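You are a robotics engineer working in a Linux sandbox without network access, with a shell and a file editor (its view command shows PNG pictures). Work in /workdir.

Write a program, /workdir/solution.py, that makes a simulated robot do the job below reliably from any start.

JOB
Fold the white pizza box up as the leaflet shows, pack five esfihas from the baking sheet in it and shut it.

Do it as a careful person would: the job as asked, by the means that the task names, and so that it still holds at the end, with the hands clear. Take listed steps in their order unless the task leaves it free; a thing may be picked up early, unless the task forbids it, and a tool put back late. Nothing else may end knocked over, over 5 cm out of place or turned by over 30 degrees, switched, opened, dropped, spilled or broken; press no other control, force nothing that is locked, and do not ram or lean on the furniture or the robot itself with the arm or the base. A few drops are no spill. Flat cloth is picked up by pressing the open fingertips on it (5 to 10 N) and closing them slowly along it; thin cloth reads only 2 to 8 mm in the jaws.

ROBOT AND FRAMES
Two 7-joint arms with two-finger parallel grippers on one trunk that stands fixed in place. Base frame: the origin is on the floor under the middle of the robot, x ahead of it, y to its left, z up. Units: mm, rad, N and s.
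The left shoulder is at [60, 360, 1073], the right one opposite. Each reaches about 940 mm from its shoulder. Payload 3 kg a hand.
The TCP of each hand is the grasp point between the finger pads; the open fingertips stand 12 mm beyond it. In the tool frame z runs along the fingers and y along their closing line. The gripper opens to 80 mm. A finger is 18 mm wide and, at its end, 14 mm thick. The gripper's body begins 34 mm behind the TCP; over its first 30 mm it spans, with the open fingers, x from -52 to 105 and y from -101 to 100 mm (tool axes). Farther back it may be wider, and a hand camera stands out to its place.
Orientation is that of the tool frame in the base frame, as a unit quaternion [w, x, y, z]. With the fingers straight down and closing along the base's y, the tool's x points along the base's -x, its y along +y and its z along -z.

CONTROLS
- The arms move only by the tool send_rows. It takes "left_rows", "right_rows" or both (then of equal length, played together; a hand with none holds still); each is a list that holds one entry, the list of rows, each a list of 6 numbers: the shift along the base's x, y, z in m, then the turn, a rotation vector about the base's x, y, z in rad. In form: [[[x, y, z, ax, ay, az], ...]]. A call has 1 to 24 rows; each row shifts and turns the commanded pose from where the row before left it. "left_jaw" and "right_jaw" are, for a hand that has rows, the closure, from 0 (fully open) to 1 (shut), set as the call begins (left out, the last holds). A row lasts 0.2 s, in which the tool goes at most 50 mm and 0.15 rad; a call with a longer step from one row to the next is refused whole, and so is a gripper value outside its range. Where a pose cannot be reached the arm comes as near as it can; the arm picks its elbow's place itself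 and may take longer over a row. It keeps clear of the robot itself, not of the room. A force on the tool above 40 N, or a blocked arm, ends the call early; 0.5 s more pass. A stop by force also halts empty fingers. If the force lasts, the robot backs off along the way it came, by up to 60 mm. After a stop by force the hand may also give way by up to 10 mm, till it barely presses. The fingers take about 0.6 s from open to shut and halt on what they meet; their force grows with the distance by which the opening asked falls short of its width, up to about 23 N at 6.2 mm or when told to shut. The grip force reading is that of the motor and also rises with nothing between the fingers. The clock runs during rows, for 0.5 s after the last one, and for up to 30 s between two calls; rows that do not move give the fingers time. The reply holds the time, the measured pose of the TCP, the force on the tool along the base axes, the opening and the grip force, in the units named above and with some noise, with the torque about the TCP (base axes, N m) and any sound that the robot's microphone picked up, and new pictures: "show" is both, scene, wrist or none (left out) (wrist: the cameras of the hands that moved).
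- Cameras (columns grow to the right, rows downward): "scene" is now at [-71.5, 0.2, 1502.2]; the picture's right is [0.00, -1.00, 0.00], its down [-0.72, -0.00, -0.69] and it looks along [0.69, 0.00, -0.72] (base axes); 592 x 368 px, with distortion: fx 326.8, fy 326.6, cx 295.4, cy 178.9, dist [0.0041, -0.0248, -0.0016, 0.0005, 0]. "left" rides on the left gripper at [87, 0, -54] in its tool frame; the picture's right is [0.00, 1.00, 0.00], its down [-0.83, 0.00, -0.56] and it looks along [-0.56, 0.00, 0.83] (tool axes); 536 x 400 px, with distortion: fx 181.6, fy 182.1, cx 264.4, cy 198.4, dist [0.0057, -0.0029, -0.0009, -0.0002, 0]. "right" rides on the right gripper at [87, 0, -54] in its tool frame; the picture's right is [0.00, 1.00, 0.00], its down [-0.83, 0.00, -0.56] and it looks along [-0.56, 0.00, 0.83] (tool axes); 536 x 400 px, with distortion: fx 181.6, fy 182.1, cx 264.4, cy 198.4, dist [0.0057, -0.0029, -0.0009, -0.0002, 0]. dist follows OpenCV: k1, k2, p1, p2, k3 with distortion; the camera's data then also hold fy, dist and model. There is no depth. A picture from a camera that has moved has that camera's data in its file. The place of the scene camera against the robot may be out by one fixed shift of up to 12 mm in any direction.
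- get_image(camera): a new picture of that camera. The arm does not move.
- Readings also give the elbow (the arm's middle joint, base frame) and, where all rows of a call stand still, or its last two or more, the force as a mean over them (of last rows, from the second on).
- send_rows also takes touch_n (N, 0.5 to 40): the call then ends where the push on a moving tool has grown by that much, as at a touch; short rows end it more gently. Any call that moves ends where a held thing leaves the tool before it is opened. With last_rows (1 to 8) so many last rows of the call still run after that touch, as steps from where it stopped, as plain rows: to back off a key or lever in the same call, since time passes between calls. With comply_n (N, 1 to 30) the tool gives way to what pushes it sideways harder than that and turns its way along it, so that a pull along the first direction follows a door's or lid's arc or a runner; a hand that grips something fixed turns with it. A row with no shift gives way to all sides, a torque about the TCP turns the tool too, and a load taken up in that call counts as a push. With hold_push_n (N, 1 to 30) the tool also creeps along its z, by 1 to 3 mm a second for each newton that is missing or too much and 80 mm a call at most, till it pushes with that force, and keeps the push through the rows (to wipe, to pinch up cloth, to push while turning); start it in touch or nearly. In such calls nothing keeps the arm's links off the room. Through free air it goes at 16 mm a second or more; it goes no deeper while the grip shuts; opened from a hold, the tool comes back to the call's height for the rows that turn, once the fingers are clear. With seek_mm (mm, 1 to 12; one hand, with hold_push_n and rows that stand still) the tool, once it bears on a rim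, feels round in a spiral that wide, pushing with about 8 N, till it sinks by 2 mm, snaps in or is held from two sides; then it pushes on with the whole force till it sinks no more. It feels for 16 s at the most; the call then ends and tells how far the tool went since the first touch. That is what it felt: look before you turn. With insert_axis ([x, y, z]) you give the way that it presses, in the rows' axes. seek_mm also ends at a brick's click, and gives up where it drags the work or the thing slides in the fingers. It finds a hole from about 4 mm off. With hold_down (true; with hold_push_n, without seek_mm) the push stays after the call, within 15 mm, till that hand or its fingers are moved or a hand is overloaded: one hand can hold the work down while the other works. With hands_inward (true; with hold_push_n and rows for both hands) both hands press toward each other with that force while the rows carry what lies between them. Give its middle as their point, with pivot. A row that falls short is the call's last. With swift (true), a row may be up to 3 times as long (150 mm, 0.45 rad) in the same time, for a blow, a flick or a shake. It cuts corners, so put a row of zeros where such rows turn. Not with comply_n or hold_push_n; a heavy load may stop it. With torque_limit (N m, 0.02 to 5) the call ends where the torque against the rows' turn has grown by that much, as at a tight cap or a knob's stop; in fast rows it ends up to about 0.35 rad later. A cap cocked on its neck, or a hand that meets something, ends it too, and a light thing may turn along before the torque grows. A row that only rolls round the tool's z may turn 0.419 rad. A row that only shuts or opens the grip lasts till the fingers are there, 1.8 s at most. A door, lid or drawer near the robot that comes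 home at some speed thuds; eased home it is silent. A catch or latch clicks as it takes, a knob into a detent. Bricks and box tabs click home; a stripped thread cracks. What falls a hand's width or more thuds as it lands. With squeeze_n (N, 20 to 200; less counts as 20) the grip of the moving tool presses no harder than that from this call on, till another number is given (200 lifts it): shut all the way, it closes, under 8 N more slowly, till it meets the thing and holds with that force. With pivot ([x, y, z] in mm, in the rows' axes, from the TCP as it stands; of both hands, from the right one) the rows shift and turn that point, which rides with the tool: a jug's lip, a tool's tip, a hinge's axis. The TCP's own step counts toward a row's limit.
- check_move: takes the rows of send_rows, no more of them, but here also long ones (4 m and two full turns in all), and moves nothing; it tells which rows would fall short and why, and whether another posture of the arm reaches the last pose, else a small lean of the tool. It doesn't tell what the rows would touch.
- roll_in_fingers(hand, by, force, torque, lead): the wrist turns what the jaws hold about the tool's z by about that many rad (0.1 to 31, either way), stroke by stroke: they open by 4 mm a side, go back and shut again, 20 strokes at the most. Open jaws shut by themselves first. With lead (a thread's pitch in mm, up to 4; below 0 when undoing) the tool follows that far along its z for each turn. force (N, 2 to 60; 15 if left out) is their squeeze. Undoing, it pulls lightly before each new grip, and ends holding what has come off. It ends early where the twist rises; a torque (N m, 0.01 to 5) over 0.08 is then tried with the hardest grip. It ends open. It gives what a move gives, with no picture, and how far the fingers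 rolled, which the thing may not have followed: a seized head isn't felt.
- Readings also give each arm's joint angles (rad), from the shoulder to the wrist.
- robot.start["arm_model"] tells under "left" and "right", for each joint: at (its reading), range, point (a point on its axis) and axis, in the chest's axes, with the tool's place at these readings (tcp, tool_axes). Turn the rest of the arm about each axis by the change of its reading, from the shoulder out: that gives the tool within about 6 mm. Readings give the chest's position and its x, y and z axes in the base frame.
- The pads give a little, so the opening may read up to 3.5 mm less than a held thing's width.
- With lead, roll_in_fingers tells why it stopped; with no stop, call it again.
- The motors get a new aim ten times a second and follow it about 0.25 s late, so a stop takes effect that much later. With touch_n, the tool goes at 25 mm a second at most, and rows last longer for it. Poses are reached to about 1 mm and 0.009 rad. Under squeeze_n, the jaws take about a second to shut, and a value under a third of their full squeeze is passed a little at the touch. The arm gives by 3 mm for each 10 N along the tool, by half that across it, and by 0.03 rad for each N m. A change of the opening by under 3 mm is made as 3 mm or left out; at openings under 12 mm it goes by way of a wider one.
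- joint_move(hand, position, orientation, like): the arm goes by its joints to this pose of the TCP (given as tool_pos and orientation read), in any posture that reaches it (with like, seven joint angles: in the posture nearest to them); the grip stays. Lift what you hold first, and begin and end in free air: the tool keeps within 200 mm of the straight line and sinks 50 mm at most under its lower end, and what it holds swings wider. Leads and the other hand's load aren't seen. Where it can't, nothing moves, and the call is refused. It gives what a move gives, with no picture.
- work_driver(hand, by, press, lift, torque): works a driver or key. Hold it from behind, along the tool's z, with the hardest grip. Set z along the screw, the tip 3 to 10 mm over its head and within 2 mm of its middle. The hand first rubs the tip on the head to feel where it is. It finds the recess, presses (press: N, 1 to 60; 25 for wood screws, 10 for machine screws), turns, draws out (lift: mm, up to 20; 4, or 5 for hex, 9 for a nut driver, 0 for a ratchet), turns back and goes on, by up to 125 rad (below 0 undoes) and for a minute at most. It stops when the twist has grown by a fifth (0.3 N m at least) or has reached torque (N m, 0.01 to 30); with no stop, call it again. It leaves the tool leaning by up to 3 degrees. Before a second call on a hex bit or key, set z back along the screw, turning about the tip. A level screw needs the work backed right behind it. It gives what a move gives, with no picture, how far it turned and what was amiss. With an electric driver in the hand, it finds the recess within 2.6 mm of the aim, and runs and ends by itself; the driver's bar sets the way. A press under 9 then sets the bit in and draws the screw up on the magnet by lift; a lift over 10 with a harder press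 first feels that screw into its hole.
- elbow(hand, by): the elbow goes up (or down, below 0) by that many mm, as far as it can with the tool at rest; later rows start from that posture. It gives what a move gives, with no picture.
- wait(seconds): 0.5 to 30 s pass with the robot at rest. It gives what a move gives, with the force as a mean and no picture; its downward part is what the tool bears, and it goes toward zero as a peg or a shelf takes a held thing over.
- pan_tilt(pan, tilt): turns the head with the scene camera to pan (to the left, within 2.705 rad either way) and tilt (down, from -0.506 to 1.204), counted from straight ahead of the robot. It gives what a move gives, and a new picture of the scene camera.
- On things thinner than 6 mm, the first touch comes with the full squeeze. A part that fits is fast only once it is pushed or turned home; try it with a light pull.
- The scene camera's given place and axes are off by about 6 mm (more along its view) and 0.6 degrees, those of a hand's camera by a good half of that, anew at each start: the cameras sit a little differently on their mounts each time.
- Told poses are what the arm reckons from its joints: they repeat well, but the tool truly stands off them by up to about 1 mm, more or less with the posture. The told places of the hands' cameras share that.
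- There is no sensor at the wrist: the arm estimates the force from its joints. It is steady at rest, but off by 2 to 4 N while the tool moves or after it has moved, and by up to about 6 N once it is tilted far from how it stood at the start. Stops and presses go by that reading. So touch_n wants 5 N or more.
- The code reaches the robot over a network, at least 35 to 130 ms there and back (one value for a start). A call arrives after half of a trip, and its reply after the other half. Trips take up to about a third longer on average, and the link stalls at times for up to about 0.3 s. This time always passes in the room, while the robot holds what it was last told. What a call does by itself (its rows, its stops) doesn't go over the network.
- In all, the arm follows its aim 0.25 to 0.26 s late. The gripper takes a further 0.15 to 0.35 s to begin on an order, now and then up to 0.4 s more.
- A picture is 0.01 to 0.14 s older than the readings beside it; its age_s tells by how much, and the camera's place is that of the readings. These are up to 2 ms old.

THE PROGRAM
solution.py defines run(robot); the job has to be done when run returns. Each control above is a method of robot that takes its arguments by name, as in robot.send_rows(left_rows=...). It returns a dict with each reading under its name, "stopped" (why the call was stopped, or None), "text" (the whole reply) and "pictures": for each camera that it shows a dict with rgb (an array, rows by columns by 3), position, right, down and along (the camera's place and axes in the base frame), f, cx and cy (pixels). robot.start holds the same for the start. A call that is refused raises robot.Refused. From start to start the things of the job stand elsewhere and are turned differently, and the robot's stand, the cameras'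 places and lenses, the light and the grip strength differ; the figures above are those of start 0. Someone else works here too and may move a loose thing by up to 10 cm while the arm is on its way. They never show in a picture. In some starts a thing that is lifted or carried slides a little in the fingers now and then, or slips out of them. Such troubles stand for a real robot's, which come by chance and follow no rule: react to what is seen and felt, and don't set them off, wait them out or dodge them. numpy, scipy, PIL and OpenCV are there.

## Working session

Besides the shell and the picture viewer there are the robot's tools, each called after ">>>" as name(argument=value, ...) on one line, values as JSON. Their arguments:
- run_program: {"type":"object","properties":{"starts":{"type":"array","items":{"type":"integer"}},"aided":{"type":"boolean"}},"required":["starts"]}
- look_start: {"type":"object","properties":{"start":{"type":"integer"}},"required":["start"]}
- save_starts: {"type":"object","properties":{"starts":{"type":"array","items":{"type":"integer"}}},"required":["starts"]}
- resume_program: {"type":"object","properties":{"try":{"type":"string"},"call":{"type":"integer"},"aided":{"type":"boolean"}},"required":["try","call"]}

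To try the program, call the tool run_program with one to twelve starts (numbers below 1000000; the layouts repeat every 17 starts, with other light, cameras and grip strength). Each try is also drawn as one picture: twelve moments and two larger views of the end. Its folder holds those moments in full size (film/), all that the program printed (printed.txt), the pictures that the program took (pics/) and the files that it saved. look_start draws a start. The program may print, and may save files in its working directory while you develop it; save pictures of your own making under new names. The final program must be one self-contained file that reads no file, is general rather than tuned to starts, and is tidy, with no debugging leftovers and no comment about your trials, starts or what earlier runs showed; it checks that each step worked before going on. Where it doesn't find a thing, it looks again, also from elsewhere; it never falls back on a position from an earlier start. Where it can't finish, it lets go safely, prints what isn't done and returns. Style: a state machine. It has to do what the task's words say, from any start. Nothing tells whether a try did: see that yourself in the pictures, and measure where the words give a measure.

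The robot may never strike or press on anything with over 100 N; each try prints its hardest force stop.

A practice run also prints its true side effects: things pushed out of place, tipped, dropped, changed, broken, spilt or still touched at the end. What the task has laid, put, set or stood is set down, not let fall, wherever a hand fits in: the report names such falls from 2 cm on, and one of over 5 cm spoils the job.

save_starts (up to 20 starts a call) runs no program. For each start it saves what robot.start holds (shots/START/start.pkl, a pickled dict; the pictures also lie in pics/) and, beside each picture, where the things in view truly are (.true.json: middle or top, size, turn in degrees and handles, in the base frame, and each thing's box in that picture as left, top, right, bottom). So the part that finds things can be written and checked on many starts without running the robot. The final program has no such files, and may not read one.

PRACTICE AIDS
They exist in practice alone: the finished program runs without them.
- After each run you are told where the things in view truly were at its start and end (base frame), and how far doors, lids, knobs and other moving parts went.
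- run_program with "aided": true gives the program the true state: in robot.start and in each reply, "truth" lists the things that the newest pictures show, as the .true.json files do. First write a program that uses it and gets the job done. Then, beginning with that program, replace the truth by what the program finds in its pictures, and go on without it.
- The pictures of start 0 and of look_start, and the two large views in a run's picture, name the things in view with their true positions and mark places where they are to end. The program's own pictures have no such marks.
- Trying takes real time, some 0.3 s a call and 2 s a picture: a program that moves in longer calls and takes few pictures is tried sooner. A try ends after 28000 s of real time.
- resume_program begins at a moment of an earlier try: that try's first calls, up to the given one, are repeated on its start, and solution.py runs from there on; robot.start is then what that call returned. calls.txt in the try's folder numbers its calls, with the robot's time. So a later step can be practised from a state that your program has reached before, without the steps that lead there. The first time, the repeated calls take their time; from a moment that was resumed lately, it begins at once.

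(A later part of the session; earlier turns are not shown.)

```bash
cd /workdir; sed -n 1,470p src/e_job.py
```

```text
# ---------------------------------------------------------------------------------------------
# Poses of the hands on the box

SIDE = {RIGHT: 'near', LEFT: 'far'}
AXIS = CARD / 2
HEEL = {hand: vec(0, 100 * sign, -43) for hand, sign in SIGN.items()}
HEEL_SINK = 2.9


def heel_on(box, hand, height):
    """A hand that leans out so far that the heel of its body bears on the flat blank."""
    spot = (-50, -135) if hand == RIGHT else (-45, 310)
    return box.tip((*spot, height), hand_down(180, lean_y=38 * SIGN[hand]), HEEL[hand])


def side_grip(box, hand, angle, depth):
    """A hand on its side wall, which stands at that angle; the fingertips `depth` from the crease."""
    sign = SIGN[hand]
    return box.tip((sign * (HALF_X + depth * cosd(angle)), 0, AXIS + depth * sind(angle)),
                   hand_down(90 * sign, sign * (90 - angle)))


def side_finger(box, hand, inward, up):
    """Shut fingers outside their side wall, their inner edge so far in and up from the crease."""
    sign = SIGN[hand]
    return box.tip((sign * (HALF_X + 9 - inward), -35, AXIS + up), hand_down(90 - 90 * sign))


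def front_grip(box, height=15):
    """The right hand astride the double front wall."""
    return box.tip((-57, -98.3, height), hand_down(180))


def pitched(box, angle):
    return box.turned((0, -103, 0), X, angle)


def behind(radius, angle):
    """A point at that distance and elevation from the back wall's crease."""
    return vec(0, HALF_Y + radius * cosd(angle), AXIS + radius * sind(angle))


def backhand(box, point):
    """The open left hand, leaning back, with the back of its front finger at the point."""
    return box.tip(point, hand_down(180, lean_y=48), (0, -FULL_GAP / 2 - FINGER, 12))


def flap_grip(box, lid_angle, angle, back=0):
    """The left hand on the flap, with the lid at one elevation and the flap at another."""
    point = behind(WALL + LID_LENGTH, lid_angle) + (14 + back) * vec(0, cosd(angle), sind(angle))
    return box.tip(point, hand_down(180, lean_y=90 - angle))


def wing_grip(lid, sign, angle, back=0):
    """The left hand on a wing that stands at that angle; `lid` is the frame of the flat blank's lid."""
    out = vec(sign * cosd(angle), 0, sind(angle))
    z_axis, x_axis = -cosd(20) * out - sind(20) * Y, cosd(20) * Y - sind(20) * out
    return lid.tip(vec(sign * LID_HALF, 253, AXIS) + 14 * out - back * z_axis,
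                   np.c_[x_axis, np.cross(z_axis, x_axis), z_axis])


def shoehorn(box, y, z, lean):
    """The right hand before the box, the foremost corner of its fingertips at y, the lowest at z."""
    return box.tip((0, y - 6 * cosd(lean) - 3 + 3 * sind(lean), z + 6 * sind(lean) + 3 - 3 * cosd(lean)),
                   hand_down(270, lean_y=-lean))


def astride_lid(box, lean):
    """The open left hand with one finger behind the back wall and the other on the lid."""
    return box.tip((0, 104, 28), hand_down(180, lean_y=lean), (0, FULL_GAP / 2, 12))


# ---------------------------------------------------------------------------------------------
# The job

ESFIHAS = 5
USUAL_TABLE = 740
BLANK = edge_points([(-138, -151), (-91, -191), (91, -191), (138, -151), (138, 367), (-138, 367)], 10)[0]
TRAY = edge_points([(-115, -135), (115, -135), (115, 110), (-115, 110)], 10)[0]
WALLS = edge_points(rectangle(HALF_X, HALF_Y), 10)[0]
MOUNT_DOUBTS = {(camera, i): size * (6 if i < 3 else 0.6) for i in range(6)
                for camera, size in (('scene', 1), (LEFT, 0.55), (RIGHT, 0.55))}
LOCKED = {'front wall': 89, 'wall top': 81, 'inner wall': 99, 'near side': 88, 'far side': 88,
          'near front ear': 90, 'far front ear': 90}
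TRIES = 4
# For each state: what is still to do there, and the creases that it may have left half bent.
STEPS = {
    'survey': ('finding the things', ()),
    'overhang': ('the sides', ()),
    'calibrate': ('the sides', ()),
    'tidy_towel': ('putting the towel back', ()),
    'near_side': ('the sides', ('near side',)),
    'far_side': ('the far side', ('near side', 'far side')),
    'far_ears': ('the ears', ('far side', 'near side', 'far front ear', 'far back ear')),
    'near_ears': ('the near ears', ('far side', 'near side', 'near front ear', 'near back ear')),
    'front_wall': ('the front wall', ('far side', 'front wall')),
    'roll_over': ('the wall top', ('far side', 'front wall', 'wall top', 'inner wall')),
    'lock_tabs': ('the tabs', ('far side', 'front wall', 'wall top', 'inner wall')),
    'back_wall': ('the back wall', ('back wall', 'lid')),
    'wings': ('the wings', ('back wall', 'lid', 'far wing', 'near wing')),
    'flap': ('the flap', ('back wall', 'lid', 'flap')),
    'iron_wings': ('the wings', ('back wall', 'lid', 'far wing', 'near wing')),
    'pack': ('the packing', ()),
    'shut_lid': ('the shutting', ('back wall', 'lid', 'flap')),
}
SPOTS = [(44, 46), (-44, 46), (0, 2), (44, -42), (-44, -42)]


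class Job:
    """A state machine: each state does one step, checks it, and returns the next state."""

    def __init__(self, robot):
        self.arms = Arms(robot)
        self.box = {'x': 650, 'y': 200, 'z': USUAL_TABLE, 'yaw': 0, 'pitch': 0, 'roll': 0,
                    **dict.fromkeys(CREASES, 0)}
        self.table = USUAL_TABLE
        self.edge = self.sheet = self.towel = self.first_look = None
        self.calibrated, self.locked, self.packed = False, {}, 0
        self.holder, self.pressing, self.rest = None, False, {}
        self.setbacks, self.failed = Counter(), None

    def run(self, state='survey'):
        while state != 'done':
            try:
                state = getattr(self, state)()
            except Setback as setback:
                self.failed = self.failed if state == 'regroup' else state
                print(f'{state}: {setback}')
                self.setbacks[self.failed] += 1
                self.back_off()
                if self.setbacks[self.failed] >= TRIES:
                    print(f'Not done: {STEPS[self.failed][0]}, and all that comes after.')
                    return
                state = 'survey' if self.failed == 'survey' else 'regroup'

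    # ----- Seeing

    @property
    def frame(self):
        return Frame.level(self.box['x'], self.box['y'], self.table, self.box['yaw'])

    def expect(self, frame=None, angles=None):
        """Notes where the box and its panels ought to be by now."""
        if frame is not None:
            self.box.update(x=frame.origin[0], y=frame.origin[1], z=frame.origin[2], yaw=frame.yaw,
                            pitch=0, roll=0)
        self.box.update(angles or {})

    def look(self, *creases, doubts=PLACE, reach=130):
        """Finds the box anew, and measures those creases. Tells how far off it was expected."""
        views = self.arms.views(*[hand for hand in SHOULDER if hand != self.holder])
        doubts = {**{name: 6 for name in CREASES if self.box[name] > 3 and name not in self.locked},
                  **doubts}

        def best(*fits):
            return max(fits, key=lambda fit: merit(fit, views))

        box = search_box(self.box, views, 16, 5, doubts)
        if agreement(box, views) < 0.45:
            views += self.arms.views('scene')
        if agreement(box, views) < 0.45 or not self.holder:
            box = best(box, search_box(self.box, views, reach, reach / 4, doubts))
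        for name in creases:
            box = scan_crease(box, views, name, np.arange(0, 125, 4))
        if creases:
            box = fit_box(box, views, {**dict.fromkeys(creases, 6), **doubts}, reach=2.5)
        self.views = views
        if agreement(box, views) < 0.33:
            raise Setback('the box is not seen where it should be')
        before, self.box = self.frame, box
        return np.linalg.norm(self.frame.world(TRAY) - before.world(TRAY), axis=1).max()

    def require(self, name, low, high=125):
        if not low <= self.box[name] <= high:
            raise Setback(f'the {name} stands at {self.box[name]:.0f} degrees')

    def hover(self, hand, point, heading, lean_x=0, lean_y=0):
        """Takes a free hand to, or near, a place over the box from which its camera can look on."""
        with suppress(Shortfall):
            self.arms.travel({hand: self.frame.tip(point, hand_down(heading, lean_x, lean_y))},
                             self.table + point[2], {hand: FULL_GAP})

    def find_esfihas(self, views, box):
        x = self.edge.origin[0]
        return find_esfihas(views, box, self.table + SHEET_FLOOR,
                            np.arange(x - 12, x + 480, 3.0), np.arange(-480, 480, 3.0))

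    def map_table(self, views, box):
        """Finds the table's edge, the baking sheet, and the towel if that lies on the blank."""
        self.edge = find_table_edge(views, box, self.table)
        esfihas = self.find_esfihas(views, box)
        if len(esfihas) < ESFIHAS:
            return False
        self.sheet = find_sheet(views, self.table, np.median(esfihas, axis=0))
        checks = find_checks(views[1], self.sheet)
        middle = BOX.frames(box)['base'].sub((0, 88, 0))
        touches = np.sum(beyond(checks, middle, (138, 279)) < 20) > 10 + 0.05 * len(checks)
        self.towel = checks.mean(axis=0) if touches else None
        return True

    def free_place(self, x, yaw, outline, lowest, start=None):
        """The place at that x, from y = lowest on, to which the box can go without meeting the sheet."""
        def room(frame):
            return beyond(frame.world(outline), self.sheet, SHEET_HALF).min()

        for y in np.arange(lowest, lowest + 200, 5):
            goal = Frame.level(x, y, self.table, yaw + self.edge.yaw)
            way = [start.towards(goal, share) for share in np.linspace(0.1, 1, 10)] if start else []
            if room(goal) >= 18 and all(room(frame) >= min(18, room(start) - 1) for frame in way):
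                break
        return goal

    def from_edge(self, distance):
        return self.edge.world((distance, 220 - self.edge.origin[1], 0))[0]

    # ----- Holding

    def take_side(self, hand, y, height):
        """Grips a side wall that has been folded up, and draws it upright."""
        box, sign, upright = self.frame, SIGN[hand], hand_down(90 * SIGN[hand])
        self.arms.travel({hand: box.tip((112 * sign, y, 90), upright)}, self.table + 100, {hand: 52})
        self.arms.go(hand, box.tip((112 * sign, y, height + 6.5), upright))
        self.arms.go(hand, box.tip((HALF_X * sign, y, height), upright))
        self.close_on(hand)

    def close_on(self, hand, thinnest=1.5, thickest=12):
        """Shuts the hand on card, which may at first lie aslant between the pads."""
        self.arms.shut(hand)
        self.check_grip(hand, thinnest, thickest)

    def check_grip(self, hand, thinnest=1.5, thickest=7):
        if not thinnest <= self.arms.gap(hand) <= thickest:
            raise Setback(f'the {hand} hand does not hold the card')

    def press(self, hand):
        """The hand presses the box on the table by the wall that it grips, and goes on doing so."""
        self.arms.shift(hand, -3 * Z, step=4)
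        self.arms.stay(hand, 6, hold_push_n=20, hold_down=True)
        self.holder, self.pressing = hand, True

    def ease(self):
        """Ends the holding hand's press."""
        if self.pressing:
            self.arms.shift(self.holder, 12 * Z)
            self.arms.sync(self.holder)
            self.pressing = False

    def let_go(self, hand, gap=40):
        if hand == self.holder:
            self.holder, pressing, self.pressing = None, self.pressing, False
            if pressing:
                self.arms.shift(hand, 8 * Z)
        self.arms.open(hand, gap)
        self.arms.withdraw(hand, 65)

    def back_off(self):
        """Sets down what is held, lets go of it, and draws both hands back."""
        arms = self.arms
        for hand in sorted(SHOULDER, key=lambda hand: hand == self.holder):
            with suppress(Setback):
                if hand in self.rest:
                    arms.go(hand, *self.rest[hand], step=20, twist=5)
            with suppress(Setback):
                if hand == self.holder or arms.gap(hand) > 1.5:
                    self.let_go(hand, min(max(40, arms.gap(hand) + 8), FULL_GAP))
                else:
                    arms.withdraw(hand, 65)
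        self.holder, self.pressing, self.rest = None, False, {}

    def hold_near(self):
        if self.holder != RIGHT:
            self.take_side(RIGHT, 0, 18)
            self.holder = RIGHT

    def hold_far(self):
        if self.holder != LEFT:
            other = self.holder
            self.take_side(LEFT, 55, 5.5)
            self.press(LEFT)
            if other:
                self.let_go(other)
            self.expect(angles={'far side': 88})

    def hold_front(self):
        if self.holder != RIGHT:
            self.arms.travel({RIGHT: front_grip(self.frame, 75)}, self.table + 90, {RIGHT: 40})
            self.arms.go(RIGHT, front_grip(self.frame), step=20)
            self.close_on(RIGHT, 6, 12)
            if self.holder:
                self.let_go(self.holder)
            self.holder = RIGHT

    def slide_to(self, goal):
        """Slides the tray there by its front wall, and holds it down."""
        self.hold_front()
        self.ease()
        way = [self.frame.towards(goal, share).shifted(2 * Z) for share in (0, 0.33, 0.66, 1)]
        self.arms.go(RIGHT, *[front_grip(frame) for frame in way], front_grip(goal), step=20)
        self.check_grip(RIGHT, 6, 12)
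        self.press(RIGHT)
        self.expect(goal)

    # ----- States

    def regroup(self):
        """After a setback: finds the box and measures its creases, then takes the step up again."""
        shift = 70 * turn(Z, 130 * self.setbacks[self.failed]) @ X
        x, y = np.clip(self.frame.origin[:2], (500, 120), (620, 330)) + shift[:2] * (0.4, 1)
        with suppress(Shortfall):
            self.arms.travel({LEFT: Frame((x, y + 210, self.table + 310), hand_down(180, 10, 12)),
                              RIGHT: Frame((x, y - 220, self.table + 230), hand_down(200, 0, -12))},
                             self.table + 200, dict.fromkeys(SHOULDER, FULL_GAP))
        self.box.update(z=self.table, pitch=0, roll=0)
        self.look(*STEPS[self.failed][1], reach=200)
        if self.failed in ('near_side', 'far_side'):
            if self.box['near side'] < 35:
                return 'overhang'
            return 'far_side' if self.box['far side'] < 35 else 'far_ears'
        return 'roll_over' if self.failed == 'lock_tabs' else self.failed

    def view_table(self, dx=0, dy=0):
        self.arms.travel({hand: Frame((550 + dx, y + dy, self.table + 320), hand_down(180, 12))
                          for hand, y in ((LEFT, 300), (RIGHT, -120))}, self.table + 250,
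                         dict.fromkeys(SHOULDER, FULL_GAP))
        return self.arms.views('scene', LEFT, RIGHT)

    def survey(self):
        """Finds the blank, the table's edge and the esfihas."""
        for shift in ((0, 0), (-60, 120), (60, -100)):
            views = self.view_table(*shift)
            box = search_box(self.box, views[:1], 270, 90, PLACE)
            box = fit_box(box, views, {**PLACE, **MOUNT_DOUBTS}, reach=8)
            if agreement(box, views) > 0.45:
                self.box = box
                if self.map_table(views, box):
                    self.first_look = views, dict(box)
                    return 'overhang'
            self.arms.mounts.clear()
        raise Setback('the blank and the esfihas were not all found')

    def overhang(self):
        """Drags the blank till its near side juts out over the table's edge."""
        arms, box = self.arms, self.frame
        goal = self.free_place(self.from_edge(90), 0, BLANK, 220, box)
        off = goal.local(box.origin)
        if (self.calibrated and -14 < off[0] < 7 and -12 < off[1] < 30
                and abs(wrapped(box.yaw - goal.yaw)) < 8):
            return 'near_side' if self.towel is None else 'tidy_towel'

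        def heels(frames, heights):
            return {hand: [heel_on(frame, hand, heights[hand]) for frame in frames]
                    for hand in SHOULDER}

        def felt(hand):
            return arms.pose(hand).world(HEEL[hand])[2]

        arms.travel({hand: heel_on(box, hand, 100) for hand in SHOULDER}, self.table + 130,
                    dict.fromkeys(SHOULDER, 0))
        if self.look() > 25:
            return 'overhang'
        box = self.frame
        arms.move(heels([box], dict.fromkeys(SHOULDER, 25)))
        arms.sync(*SHOULDER)
        wanted = {hand: arms.force(hand)[2] + 7 for hand in SHOULDER}
        if arms.go(RIGHT, heel_on(box, RIGHT, -15), step=4, touch_n=6):
            raise Setback('the table was not felt')
        heights = dict.fromkeys(SHOULDER, felt(RIGHT) - self.table - 2)
        for _ in range(5):
            arms.move(heels([box], heights), step=6)
            missing = {hand: wanted[hand] - arms.force(hand)[2] for hand in SHOULDER}
            if max(map(abs, missing.values())) < 2:
                break
            heights = {hand: heights[hand] - np.clip(missing[hand] / 3, -3, 3) for hand in SHOULDER}
        table = np.mean([felt(hand) for hand in SHOULDER]) - HEEL_SINK - CARD
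        length = np.linalg.norm(goal.world(BLANK) - box.world(BLANK), axis=1).max()
        way = [box.towards(goal, share) for share in np.linspace(0, 1 + min(0.4, 4 / length), 5)]
        creeping = self.towel is not None and not self.calibrated
        arms.move(heels(way[1:], heights), step=0.5 if creeping else 7)
        arms.move({hand: [heel_on(way[-1], hand, z) for z in (20, 100)] for hand in SHOULDER})
        self.table = table
        self.expect(Frame.level(*goal.origin[:2], table, goal.yaw))
        return 'calibrate'

    def tidy_towel(self):
        """Draws the towel back to its place, if it has come along with the blank."""
        arms = self.arms
        for _ in range(3):
            checks = find_checks(self.view_table()[1], self.sheet)
            if len(checks) < 20 or np.linalg.norm(self.towel - checks.mean(axis=0)) < 22:
                break
            start, end = (Frame((x, y, self.table + 24), hand_down(0, -30))
                          for x, y, _ in (checks.mean(axis=0), self.towel))
            arms.travel({LEFT: start.shifted(80 * Z)}, self.table + 150, {LEFT: 70})
            arms.go(LEFT, start, step=15)
            arms.shut(LEFT)
            arms.go(LEFT, start.shifted(15 * Z), end.shifted(15 * Z), end.shifted(5 * Z), step=12)
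            arms.open(LEFT, 70)
            arms.shift(LEFT, vec(-20, 0, 100), step=25)
        self.towel = None
        return 'calibrate'

    def calibrate(self):
        """Looks at the flat blank from several sides, to learn how the cameras sit on their mounts."""
        views = []
        for swing in (0, 180, 90)[2 * self.calibrated:]:
            box = Frame(self.frame.origin, np.eye(3))
            x = 50 * cosd(swing)
            self.arms.travel({LEFT: box.tip((x, 190, 210), hand_down(180 - swing, 0, 10)),
                              RIGHT: box.tip((x, -110, 190), hand_down(180 + swing, 0, -10))},
                             self.table + 150, dict.fromkeys(SHOULDER, FULL_GAP))
            self.look()
            views += self.views[:2]
        if not self.calibrated:
            views += self.arms.views('scene')
            self.box = fit_box(self.box, views, {**PLACE, **MOUNT_DOUBTS}, reach=6)
            self.views = views
            if agreement(self.box, views) < 0.55:
                raise Setback('the pictures of the blank do not agree')
            self.map_table(*self.first_look)
            self.calibrated = True
        return 'overhang'

    def near_side(self):
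        """Step 2, first half: grips the side that juts out and folds it up."""
        arms = self.arms
        arms.go(RIGHT, side_grip(self.frame, RIGHT, 60, 112), side_grip(self.frame, RIGHT, 35, 67),
                gap=72)
        arms.sync(RIGHT)
        if self.look() > 8:
            arms.go(RIGHT, side_grip(self.frame, RIGHT, 70, 170))
            return 'overhang'
        arms.go(RIGHT, side_grip(self.frame, RIGHT, 35, 12), step=25)
        self.close_on(RIGHT)
        self.holder = RIGHT
        back = self.frame.sub((25, 0, 0))
        for angles in ((50, 75, 42), (80, 108), (80, 55)):
            arms.go(RIGHT, *[side_grip(back.shifted(3 * Z), RIGHT, angle, 17) for angle in angles],
                    step=20, twist=7)
        self.check_grip(RIGHT)
        self.expect(back, {'near side': 55})
        return 'far_side'

    def far_side(self):
        """Step 2, second half: lifts the blank by its near side, so that the far one can be gripped."""
        arms = self.arms
        self.hold_near()
        work = self.free_place(max(538, self.from_edge(92)), 24, BLANK, 220)
        lifted, air = self.frame.shifted(80 * Z), work.shifted(80 * Z)
        self.rest = {RIGHT: [side_grip(work.shifted(2 * Z), RIGHT, 52, 17)]}
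        arms.travel({LEFT: side_grip(air.sub((50, 0, 0)), LEFT, 75, 130)}, self.table + 220,
                    {LEFT: FULL_GAP})
        arms.go(RIGHT, side_grip(self.frame.shifted(3 * Z), RIGHT, 55, 17),
                side_grip(self.frame.shifted(25 * Z), RIGHT, 44, 17),
                *[side_grip(lifted.towards(air, share), RIGHT, angle, 17)
                  for share, angle in ((0, 38), (0.33, 34), (0.66, 30), (1, 30))], step=25)
        self.check_grip(RIGHT)
        self.expect(air, {'near side': 30})
        self.look(doubts={**PLACE, 'z': 10, 'pitch': 4, 'roll': 5, 'back wall': 3})
        held = BOX.frames(self.box)['base']
        arms.go(LEFT, side_grip(held, LEFT, 42, 62))
        arms.go(LEFT, side_grip(held, LEFT, 42, 12), step=25)
        self.close_on(LEFT)
        below = self.frame
        for stages in (((60, 50, 32), (30, 65, 35), (3, 80, 38), (3, 48, 38)),
                       ((3, 80, 38), (3, 100, 38), (3, 120, 38)), ((3, 90, 42), (1, 62, 54))):
            arms.move({LEFT: [side_grip(below.shifted(z * Z), LEFT, far, 15) for z, far, _ in stages],
                       RIGHT: [side_grip(work.shifted(z * Z), RIGHT, near, 17)
                               for z, _, near in stages]}, step=20, twist=7)
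        self.rest = {}
```

```bash
cd /workdir; sed -n 470,922p src/e_job.py
```

```text
        self.rest = {}
        self.let_go(LEFT)
        self.expect(below, {'near side': 54, 'far side': 56, 'back wall': 0})
        self.turn_to_work()
        self.require('far side', 35)
        return 'far_ears'

    def turn_to_work(self):
        """Slides the blank, by its near side, to where both hands reach all round its front."""
        self.hold_near()
        start = self.frame
        goal = self.free_place(max(538, self.from_edge(110)), 45, BLANK, 220, start)
        self.arms.go(RIGHT, *[side_grip(start.towards(goal, share).shifted(z * Z), RIGHT, 78, 17)
                              for share, z in ((0, 2), (0.5, 2), (1, 2), (1, 0.5))], step=15, twist=5)
        self.expect(goal, {'near side': 78})
        self.watch_far()
        self.look('far side')

    def fold_ear(self, hand, end):
        """Sweeps the back (end = 1) or front (-1) ear of the hand's side in with shut fingers."""
        sign, angle = SIGN[hand], self.box[SIDE[hand] + ' side']
        ear = f'{SIDE[hand]} {"back" if end > 0 else "front"} ear'
        if self.box[ear] > 65:
            return
        crease = self.frame.sub((sign * HALF_X, end * 98.3, AXIS), turn(Y, sign * (90 - np.clip(angle - 4, 59, 70))))

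        def finger(swept, off=0, up=0):
            along, normal = vec(-sign * sind(swept), end * cosd(swept), 0), vec(sign * cosd(swept), end * sind(swept), 0)
            width = AXIS + off + 9 * abs(normal[0]) + FINGER * abs(normal[1])
            return crease.tip(33 * along + width * normal + (18 + up) * Z, hand_down(90 - 90 * sign))

        self.arms.travel({hand: finger(0, 12, 9).shifted(50 * Z)}, self.table + 80, {hand: 0})
        self.arms.go(hand, finger(0, 12, 9))
        self.arms.go(hand, *[finger(swept, 0, 5 * (swept < 40)) for swept in np.linspace(15, 169, 7)], step=15)
        self.arms.go(hand, finger(144), finger(144, 0, 55), step=25)
        self.expect(angles={ear: 85})

    def far_ears(self):
        """Step 3, first half."""
        if self.holder != RIGHT:
            self.turn_to_work()
        for end in (1, -1):
            self.fold_ear(LEFT, end)
        self.watch_far()
        self.look('far side', 'far front ear', 'far back ear')
        self.require('far front ear', 65)
        self.require('far back ear', 65)
        return 'near_ears'

    def near_ears(self):
        """Step 3, second half. The near side is first bent further, so that it stands up by itself."""
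        arms = self.arms
        self.hold_far()
        self.watch_front()
        self.look('near side')
        box = self.frame

        def finger(angle):
            return side_finger(box, RIGHT, -33 * cosd(angle) - AXIS * sind(angle), 33 * sind(angle) - AXIS * cosd(angle))

        arms.go(RIGHT, side_finger(box, RIGHT, -40, 75), side_finger(box, RIGHT, -40, 22), gap=0)
        arms.sync(RIGHT)
        unloaded = arms.force(RIGHT)[2]
        arms.go(RIGHT, side_finger(box, RIGHT, -26, 22), side_finger(box, RIGHT, -12, 28),
                *[finger(angle) for angle in (90, 105, 120, 135, 142)], step=10)
        for _ in range(4):
            push = arms.force(RIGHT)[2] - unloaded
            if push > 13:
                break
            arms.shift(RIGHT, -Z * min(3.5, (17 - push) / 2.8))
        arms.go(RIGHT, finger(115), finger(95), side_finger(box, RIGHT, -18, 36),
                side_finger(box, RIGHT, -18, 80), step=20)
        self.expect(angles={'near side': 74})
        for end in (1, -1):
            self.fold_ear(RIGHT, end)
        arms.go(RIGHT, *[side_finger(box, RIGHT, inward, up) for inward, up in
                         ((-32, 80), (-32, 26), (-1, 28), (-25, 28), (-25, 80))], step=20)
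        self.watch_front()
        self.look('near side', 'near front ear', 'near back ear')
        self.require('near side', 60)
        self.require('near front ear', 65)
        self.require('near back ear', 65)
        return 'front_wall'

    def front_wall(self):
        """Step 4: lifts the box to get a finger under the front wall's end, and raises that."""
        arms = self.arms
        self.hold_far()
        box = self.frame

        def finger(y, z, lean):
            return box.tip((-10, y, z), hand_down(180, -10, -lean), (0, -FULL_GAP / 2, 12))

        def under(angle, inset, lean):
            radius = 86.4 - inset
            return finger(-HALF_Y - radius * cosd(angle) - 4 * sind(angle),
                          radius * sind(angle) + AXIS - 4 * cosd(angle), lean)

        arms.travel({RIGHT: finger(-215, 70, 35)}, self.table + 90, {RIGHT: FULL_GAP})
        home = arms.pose(LEFT)
        self.rest = {LEFT: [home]}
        self.ease()
        arms.go(LEFT, home.shifted(42 * Z - 5 * box.axes[:, 0]), step=15)
        self.check_grip(LEFT, 1.5, 12)
        arms.go(RIGHT, finger(-215, 12, 35), finger(-181, 11, 35), step=25)
        arms.go(LEFT, home.shifted(Z), step=15)
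        self.rest = {}
        self.press(LEFT)
        arms.go(RIGHT, *[under(angle, 9, 35) for angle in (20, 30, 40)], step=10)
        arms.go(RIGHT, under(55, 12, 30), under(70, 14, 20), under(80, 14, 15), step=15)
        arms.go(RIGHT, under(55, 12, 20), finger(-185, 45, 10), finger(-195, 100, 0), step=25)
        self.expect(angles={'front wall': 38})
        self.watch_front()
        self.look('front wall')
        self.require('front wall', 22)
        return 'roll_over'

    def roll_over(self):
        """Step 5: one finger rolls the wall's top over while the other keeps the near side upright."""
        arms, gap = self.arms, 45
        self.hold_far()
        box = self.frame

        def sweeping(y, z, tilt, side_x):
            return box.tip((side_x + gap * cosd(tilt) * cosd(20), y, z), hand_down(70) @ turn(X, -tilt), (9, gap / 2, 12))

        def swivelling(heading, tilt, y, z):
            return box.tip((-58, y, z), hand_down(heading) @ turn(X, -tilt), (0, gap / 2, 12))

        arms.travel({RIGHT: sweeping(-200, 100, 20, -113)}, self.table + 110, {RIGHT: gap})
        arms.go(RIGHT, *[sweeping(y, z, tilt, -113) for y, z, tilt in
                         ((-200, 40, 20), (-172, 42, 20), (-155, 54, 25), (-135, 61, 32), (-107, 63, 35))], step=15)
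        arms.go(RIGHT, sweeping(-103, 62, 35, -96), step=8)
        for y, z, tilt in ((-91, 62, 35), (-83, 59.5, 33), (-75, 55, 29), (-68, 48.5, 22), (-64, 40.5, 15)):
            arms.go(RIGHT, sweeping(y, z, tilt, -96), step=6)
            if np.linalg.norm(arms.force(RIGHT)) > 30:
                raise Setback('the wall top does not roll over')
        arms.go(RIGHT, *[swivelling(*stage) for stage in
                         ((70, 4, -72.5, 40), (70, -7, -72.5, 41.5), (105, -7, -72, 41.5),
                          (145, -7, -69, 41.5), (180, -7, -66, 41), (180, 0, -65, 40))], step=8, twist=7)
        return 'lock_tabs'

    def lock_tabs(self):
        """Step 6: pinches the inner wall to the front wall and rocks it till the tabs drop in."""
        arms, box = self.arms, self.frame
        arms.clicks = 0

        def astride(gap, z, tilt):
            return box.tip((-56, -103.5 + gap / 2, z), hand_down(180) @ turn(X, -tilt))

        def height():
            return arms.fingertips(RIGHT)[2] - self.table

        for gap, z, tilt in ((39, 34, 0), (36, 22, -2), (33, 11, -4), (29, 8, -6), (29, 12, -6)):
            arms.go(RIGHT, astride(gap, z, tilt), gap=gap, step=4)
        arms.go(RIGHT, astride(23, 13, -6), gap=0, step=1)
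        for _ in range(6):
            arms.go(RIGHT, astride(max(9.4, arms.gap(RIGHT) - 5), height() + 1.5, 6), step=2, twist=3.5)
            gap, z = arms.gap(RIGHT), height()
            arms.go(RIGHT, astride(gap + 2, z, -10), step=2, twist=4.5)
            if gap < 11.5:
                break
        arms.go(RIGHT, astride(13, z - 5, -12), astride(9.4, z - 8, 0), astride(9.4, z - 1, 0), step=2, twist=4.5)
        self.let_go(RIGHT)
        self.locked = LOCKED
        self.expect(angles=LOCKED)
        self.watch_front()
        self.look('front wall')
        self.require('front wall', 78, 100)
        self.expect(angles=LOCKED)
        return 'back_wall'

    def home_place(self, yaw=0, beyond=0):
        return self.free_place(max(560, self.from_edge(125)) + beyond, yaw, TRAY, 200)

    def hold_at_home(self):
        if self.holder != RIGHT:
            self.hold_front()
            self.watch_lid()
            self.slide_to(self.home_place())
            self.watch_lid()
            self.look('back wall', 'lid')

    def raise_back_wall(self, length):
        """Tips the tray to get a finger under the lid's end, then pushes the back wall past upright."""
        arms, box = self.arms, self.frame
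        back, up = vec(0, cosd(42), sind(42)), vec(0, -sind(42), cosd(42))

        def lid_end(tilt, angle):
            return box.local(pitched(box, tilt).world(behind(length, angle)))

        arms.travel({LEFT: backhand(box, lid_end(25, -4) + 40 * back - 25 * up)}, self.table + 200, {LEFT: FULL_GAP})
        self.ease()
        self.rest = {RIGHT: [front_grip(box)]}
        arms.go(RIGHT, front_grip(pitched(box, 25)), twist=4.5)
        arms.go(LEFT, backhand(box, lid_end(25, -4) - 25 * back - 25 * up), step=25)
        stages = ((19, 6), (13, 16), (6, 27), (0, 37))
        arms.move({RIGHT: [front_grip(pitched(box, tilt)) for tilt, _ in stages],
                   LEFT: [backhand(box, lid_end(*stage) - 25 * back) for stage in stages]}, step=20, twist=4.5)
        self.rest = {}
        self.press(RIGHT)
        reach = length - 26
        arms.go(LEFT, *[backhand(box, behind(*stage)) for stage in
                        ((reach, 50), (reach, 65), (reach, 80), (reach, 93), (170, 93), (115, 94))], step=30)
        arms.go(LEFT, backhand(box, behind(112, 102)), backhand(box, behind(110, 109)), step=10)
        arms.go(LEFT, *[backhand(box, behind(*stage)) for stage in
                        ((115, 98), (reach, 95), (reach, 80), (reach, 65), (reach, 48), (300, 42))], step=35)
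        self.expect(angles={'back wall': 31, 'lid': 9})
        self.watch_lid()
        self.look('back wall', 'lid')
        self.require('back wall', 18, 60)

    def watch_far(self):
        self.hover(LEFT, (90, -30, 160), 0, lean_x=10)

    def watch_front(self):
        self.hover(RIGHT, (-65, -50, 150), 180, lean_x=-10)

    def watch_lid(self):
        self.hover(LEFT, (20, 190, 300), 180, lean_x=15)

    def back_wall(self):
        """Step 7."""
        self.hold_at_home()
        if self.box['back wall'] < 18:
            self.raise_back_wall(263)
        return 'wings'

    def wings(self):
        """Step 8: grips each wing from the side and twists it in."""
        arms = self.arms
        for side, sign, place in (('far', 1, self.home_place(30)), ('near', -1, self.home_place(-33, 15))):
            if self.box[side + ' wing'] > 40:
                continue
            self.slide_to(place)
            self.watch_lid()
            self.look('back wall', 'lid')
            lid = BOX.frames(self.box)['lid']
            arms.travel({LEFT: wing_grip(lid, sign, 80, 130)}, self.table + 250, {LEFT: 76})
            arms.go(LEFT, wing_grip(lid, sign, 35, 60))
            arms.go(LEFT, wing_grip(lid, sign, 35), step=25)
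            self.close_on(LEFT)
            if arms.gap(LEFT) > 4.5:
                arms.go(LEFT, *[wing_grip(lid, sign, angle) for angle in (55, 75, 42)])
            arms.go(LEFT, *[wing_grip(lid, sign, angle) for angle in (60, 85, 105, 119, 95, 66)])
            arms.open(LEFT, 40)
            arms.go(LEFT, wing_grip(lid, sign, 66, 70), wing_grip(lid, sign, 85, 130))
            self.expect(angles={side + ' wing': 59})
            self.watch_lid()
        self.slide_to(self.home_place())
        self.watch_lid()
        self.look('back wall', 'lid', 'far wing', 'near wing')
        self.require('far wing', 40)
        self.require('near wing', 40)
        return 'flap'

    def flap(self):
        """Step 8: twists the flap in. It has to stay springy, for that keeps the lid shut."""
        if self.box['flap'] > 42:
            return 'iron_wings'
        self.hold_at_home()
        arms, box = self.arms, self.frame
        rise = self.box['back wall'] + 0.82 * self.box['lid']
        arms.travel({LEFT: flap_grip(box, rise, rise, 70)}, self.table + 260, {LEFT: FULL_GAP})
        arms.go(LEFT, flap_grip(box, rise, rise), step=25)
        self.close_on(LEFT)
        arms.go(LEFT, *[flap_grip(box, *stage) for stage in
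                        ((rise, rise + 30), (45, 110), (40, 135), (35, 155), (48, 112))], step=30)
        self.let_go(LEFT)
        self.expect(angles={'flap': 59})
        self.watch_lid()
        self.look('back wall', 'lid', 'flap')
        self.require('flap', 42, 80)
        return 'iron_wings'

    def iron_wings(self):
        """Step 8: presses the lid on the table with one finger and lays each wing flat with the other."""
        arms = self.arms
        self.hold_at_home()
        for side, sign in (('far', 1), ('near', -1)):
            if self.box[side + ' wing'] > 80:
                continue
            box, rise = self.frame, self.box['back wall'] + self.box['lid']

            def finger(gap, lean, z, share=0, x=-62):
                crease = box.sub(behind(WALL + 100, rise * share) + vec(sign * LID_HALF, 0, AXIS),
                                 turn(X, 0.4 * rise * share) @ turn(Z, 90 - 90 * sign))
                return crease.tip((x, 0, z), hand_down(180 + 90 * sign, -lean), (0, sign * (gap / 2 + FINGER), 12))

            arms.travel({LEFT: finger(80, 10, 70, 1, -50)}, self.table + 130 + 3 * rise, {LEFT: FULL_GAP})
            arms.go(LEFT, *[finger(80, 10, 8, share, -50) for share in (1, 0.7, 0.35)], finger(80, 10, 3, 0, -50), step=25)
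            arms.go(LEFT, finger(70, 10, 3), gap=70, step=8)
            unloaded = arms.force(LEFT)[2]
            arms.go(LEFT, finger(70, 10, -5), step=4)
            z = -5 - np.clip((19 + unloaded - arms.force(LEFT)[2]) / 2.7, -3, 5)
            for gap, lean in ((58, 13), (46, 18), (34, 24), (24, 24), (16, 20)):
                arms.go(LEFT, finger(gap, lean, z), gap=gap, step=20)
            arms.go(LEFT, finger(16, 6, z + 2), twist=6)
            arms.go(LEFT, finger(16, 6, 10), finger(16, 6, 80), step=20)
            self.expect(angles={side + ' wing': 92, 'back wall': 0, 'lid': 0})
            self.hover(LEFT, (20, 220, 190), 180)
            self.look('back wall', side + ' wing')
            self.require(side + ' wing', 78)
        if self.box['back wall'] < 18:
            self.raise_back_wall(233)
        return 'pack'

    def finger_room(self, middle, heading, others):
        """How far the open fingers about an esfiha stay from others, the sheet's rim and the walls."""
        across = ESFIHA_RADIUS + 5 + np.linspace(0, FINGER, 4)
        fingers = Frame.level(*middle, heading).world(grid_of([-9, 0, 9], np.r_[across, -across], [0]))
        return min(np.abs(beyond(fingers, self.sheet, SHEET_HALF) + 2).min() - 3,
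                   np.abs(beyond(fingers, self.frame, (HALF_X, HALF_Y))).min() - 6,
                   *[np.linalg.norm((fingers - other)[:, :2], axis=1).min() - ESFIHA_RADIUS
                     for other in others])

    def grip_heading(self, middle, others):
        """The hand's heading that leaves its fingers room and keeps its body clear of the rest."""
        if beyond(middle, self.frame, (HALF_X, HALF_Y)) < 0:
            return max(self.frame.yaw + np.arange(195, 346, 15), key=lambda heading: min(
                self.finger_room(middle, heading, others), 12) - abs(heading - 260) / 100)
        far_end = self.sheet.world(edge_points(rectangle(*SHEET_HALF), 10)[0])[:, 0].max()

        def worth(heading):
            body = Frame.level(*middle, heading).world([(-40, 100, 0), (-40, -100, 0), (105, 0, 0)])
            return (min(self.finger_room(middle, heading, others), 8) - abs(heading - 215) / 50
                    - max(body[:, 0].max() - far_end, 0) / 8)

        return max(np.arange(120, 301, 10), key=worth)

    def over(self, middle, heading, height):
        """The right hand with its fingertips about an esfiha there, lifted by that height."""
        return Frame(middle, np.eye(3)).tip((height + 2.5) * Z, hand_down(heading))

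    def pick_esfiha(self, middle, others):
        """Grips the esfiha that was seen there, gently. Returns its place and the hand's heading."""
        arms, heading = self.arms, self.grip_heading(middle, others)
        arms.travel({RIGHT: self.over(middle, heading, 75)}, self.table + 90, {RIGHT: FULL_GAP})
        view, = arms.views(RIGHT)
        seen = find_esfihas([view], self.box, middle[2], around(middle[0], 60, 2), around(middle[1], 60, 2))
        seen = [place for place in seen if np.linalg.norm(place - middle) < 15]
        if not seen:
            raise Setback('the esfiha is no longer where it was')
        middle = centre_esfiha(view, seen[0])
        arms.go(RIGHT, self.over(middle, heading, 45), gap=2 * ESFIHA_RADIUS + 10)
        arms.go(RIGHT, self.over(middle, heading, 0), step=15)
        for pinch in (2, 3.2, 4.5):
            arms.stay(RIGHT, 6, gap=2 * ESFIHA_RADIUS - pinch)
            if arms.squeeze(RIGHT) > 2.5:
                return middle, heading
            arms.stay(RIGHT, 3, gap=2 * ESFIHA_RADIUS + 4)
        raise Setback('the esfiha was not gripped')

    def carry_esfiha(self, middle, heading, spot, others):
        """Carries the gripped esfiha low over the wall and sets it down."""
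        arms, turned = self.arms, self.grip_heading(spot, others)
        clear = WALL + 5
        outside = beyond(middle, self.frame, (HALF_X, HALF_Y))
        share = np.clip((outside - 70) / np.linalg.norm(spot - middle), 0, 1)
        way = [self.over(middle, heading, 28)] + [
            self.over(middle + part * (spot - middle), heading + part * (turned - heading), height)
            for part, height in ((0.7 * share, 28), (share, clear), (0.5 + share / 2, clear), (1, clear))]
        self.rest = {RIGHT: [self.over(middle, heading, height) for height in (clear, 0.5)]}
        arms.go(RIGHT, *way, step=25)
        self.rest = {}
        if arms.squeeze(RIGHT) < 1.5:
            raise Setback('the esfiha slipped from the fingers')
        arms.go(RIGHT, self.over(spot, turned, 0.5), step=12)
        arms.open(RIGHT, 2 * ESFIHA_RADIUS + 7)
        arms.withdraw(RIGHT, 70)

    def look_in_box(self):
        """The esfihas that lie in the box."""
        self.hover(RIGHT, (-10, -30, 150), 240)
        self.look()
        x, y = self.frame.origin[:2]
        seen = find_esfihas(self.views[1:2], self.box, self.table + CARD, around(x, 150, 2.5), around(y, 150, 2.5))
        return [centre_esfiha(self.views[1], place) for place in seen
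                if beyond(place, self.frame, (HALF_X, HALF_Y)) < -15]

    def look_at_sheet(self):
        """The esfihas that lie outside the box."""
        views, middle = [], self.sheet.origin
        for shift in (vec(-10, 0, 0), vec(-60, 110, 50), vec(20, -110, 50)):
            place = vec(np.clip(middle[0], 520, 660), middle[1], self.table + 220) + shift
            self.arms.travel({RIGHT: Frame(place, hand_down(180, 8))}, self.table + 150, {RIGHT: FULL_GAP})
            views += self.arms.views(RIGHT)
            seen = [place for place in self.find_esfihas(views, self.box)
                    if beyond(place, self.frame, (HALF_X, HALF_Y)) > 15]
            if len(seen) + self.packed >= ESFIHAS:
                break
        return views, seen

    def pack(self):
        """Sets one more esfiha in the box, or finds that all are in it."""
        if self.holder:
            self.slide_to(self.free_place(self.from_edge(108), 0, WALLS, 150))
            self.let_go(RIGHT)
            self.hover(LEFT, (30, 250, 300), 120, lean_y=10)
        inside = self.look_in_box()
        self.packed = len(inside)
        if self.packed >= ESFIHAS:
            return 'shut_lid'
        spots = [self.frame.world((x, y, CARD)) for x, y in SPOTS]
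        free = [spot for spot in spots if all(np.linalg.norm(spot - place) > 14 for place in inside)]
        astray = [place for place in inside if all(np.linalg.norm(spot - place) > 14 for spot in spots)]
        if astray:
            middle = astray[0]
            inside = others = [place for place in inside if place is not middle]
            spot = min(free, key=lambda spot: np.linalg.norm(spot - middle))
        else:
            views, seen = self.look_at_sheet()
            if not seen:
                raise Setback('no more esfihas are to be seen')
            if len(seen) >= 2:
                self.sheet = find_sheet(views, self.table, self.sheet.origin)
            middle = max(seen, key=lambda place: place[1])
            others, spot = [place for place in seen if place is not middle], free[0]
            if beyond(middle, self.sheet, SHEET_HALF) > 0:
                middle[2] = self.table
        self.carry_esfiha(*self.pick_esfiha(middle, others), spot, inside)
        return 'pack'

    def shut_lid(self):
        """Step 9: the left hand brings the lid over, the right one stops the tray and tucks the flap in."""
        arms, box = self.arms, self.frame
        if self.holder:
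            self.let_go(self.holder)
        arms.travel({RIGHT: shoehorn(box, -130, 40, 20)}, self.table + 85, {RIGHT: 72})
        arms.go(RIGHT, shoehorn(box, -104, 26, 20), step=15)
        arms.travel({LEFT: backhand(box, behind(290, 36))}, self.table + 260, {LEFT: FULL_GAP})
        arms.go(LEFT, backhand(box, behind(270, 27)))
        arms.go(LEFT, *[backhand(box, behind(*stage)) for stage in
                        ((207, 27), (207, 50), (207, 65), (207, 80), (207, 93), (170, 93), (115, 94),
                         (112, 102), (110, 108))], step=30)
        arms.go(LEFT, astride_lid(box, 50), astride_lid(box, 41), step=10)
        arms.go(RIGHT, shoehorn(box, -140, 47, 15))
        arms.go(LEFT, astride_lid(box, 23.5), twist=4)
        arms.go(RIGHT, shoehorn(box, -86, 47, 15), step=8)
        for lean, y in ((19, -86), (14, -89)):
            arms.move({LEFT: [astride_lid(box, lean)], RIGHT: [shoehorn(box, y, 47, 15)]}, twist=2.3)
        arms.go(RIGHT, shoehorn(box, -125, 49, 15), step=10)
        arms.go(LEFT, astride_lid(box, 8), twist=2.3)
        arms.shift(LEFT, box.axes @ vec(0, 10, 10), step=5)
        arms.shift(LEFT, box.axes @ vec(0, 60, 130))
        self.expect(angles={'back wall': 90, 'lid': 91, 'flap': 89})
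        self.hover(RIGHT, (-40, -170, 120), 250, lean_y=-15)
        self.look('lid')
        return 'done'


def run(robot):
    Job(robot).run()
```

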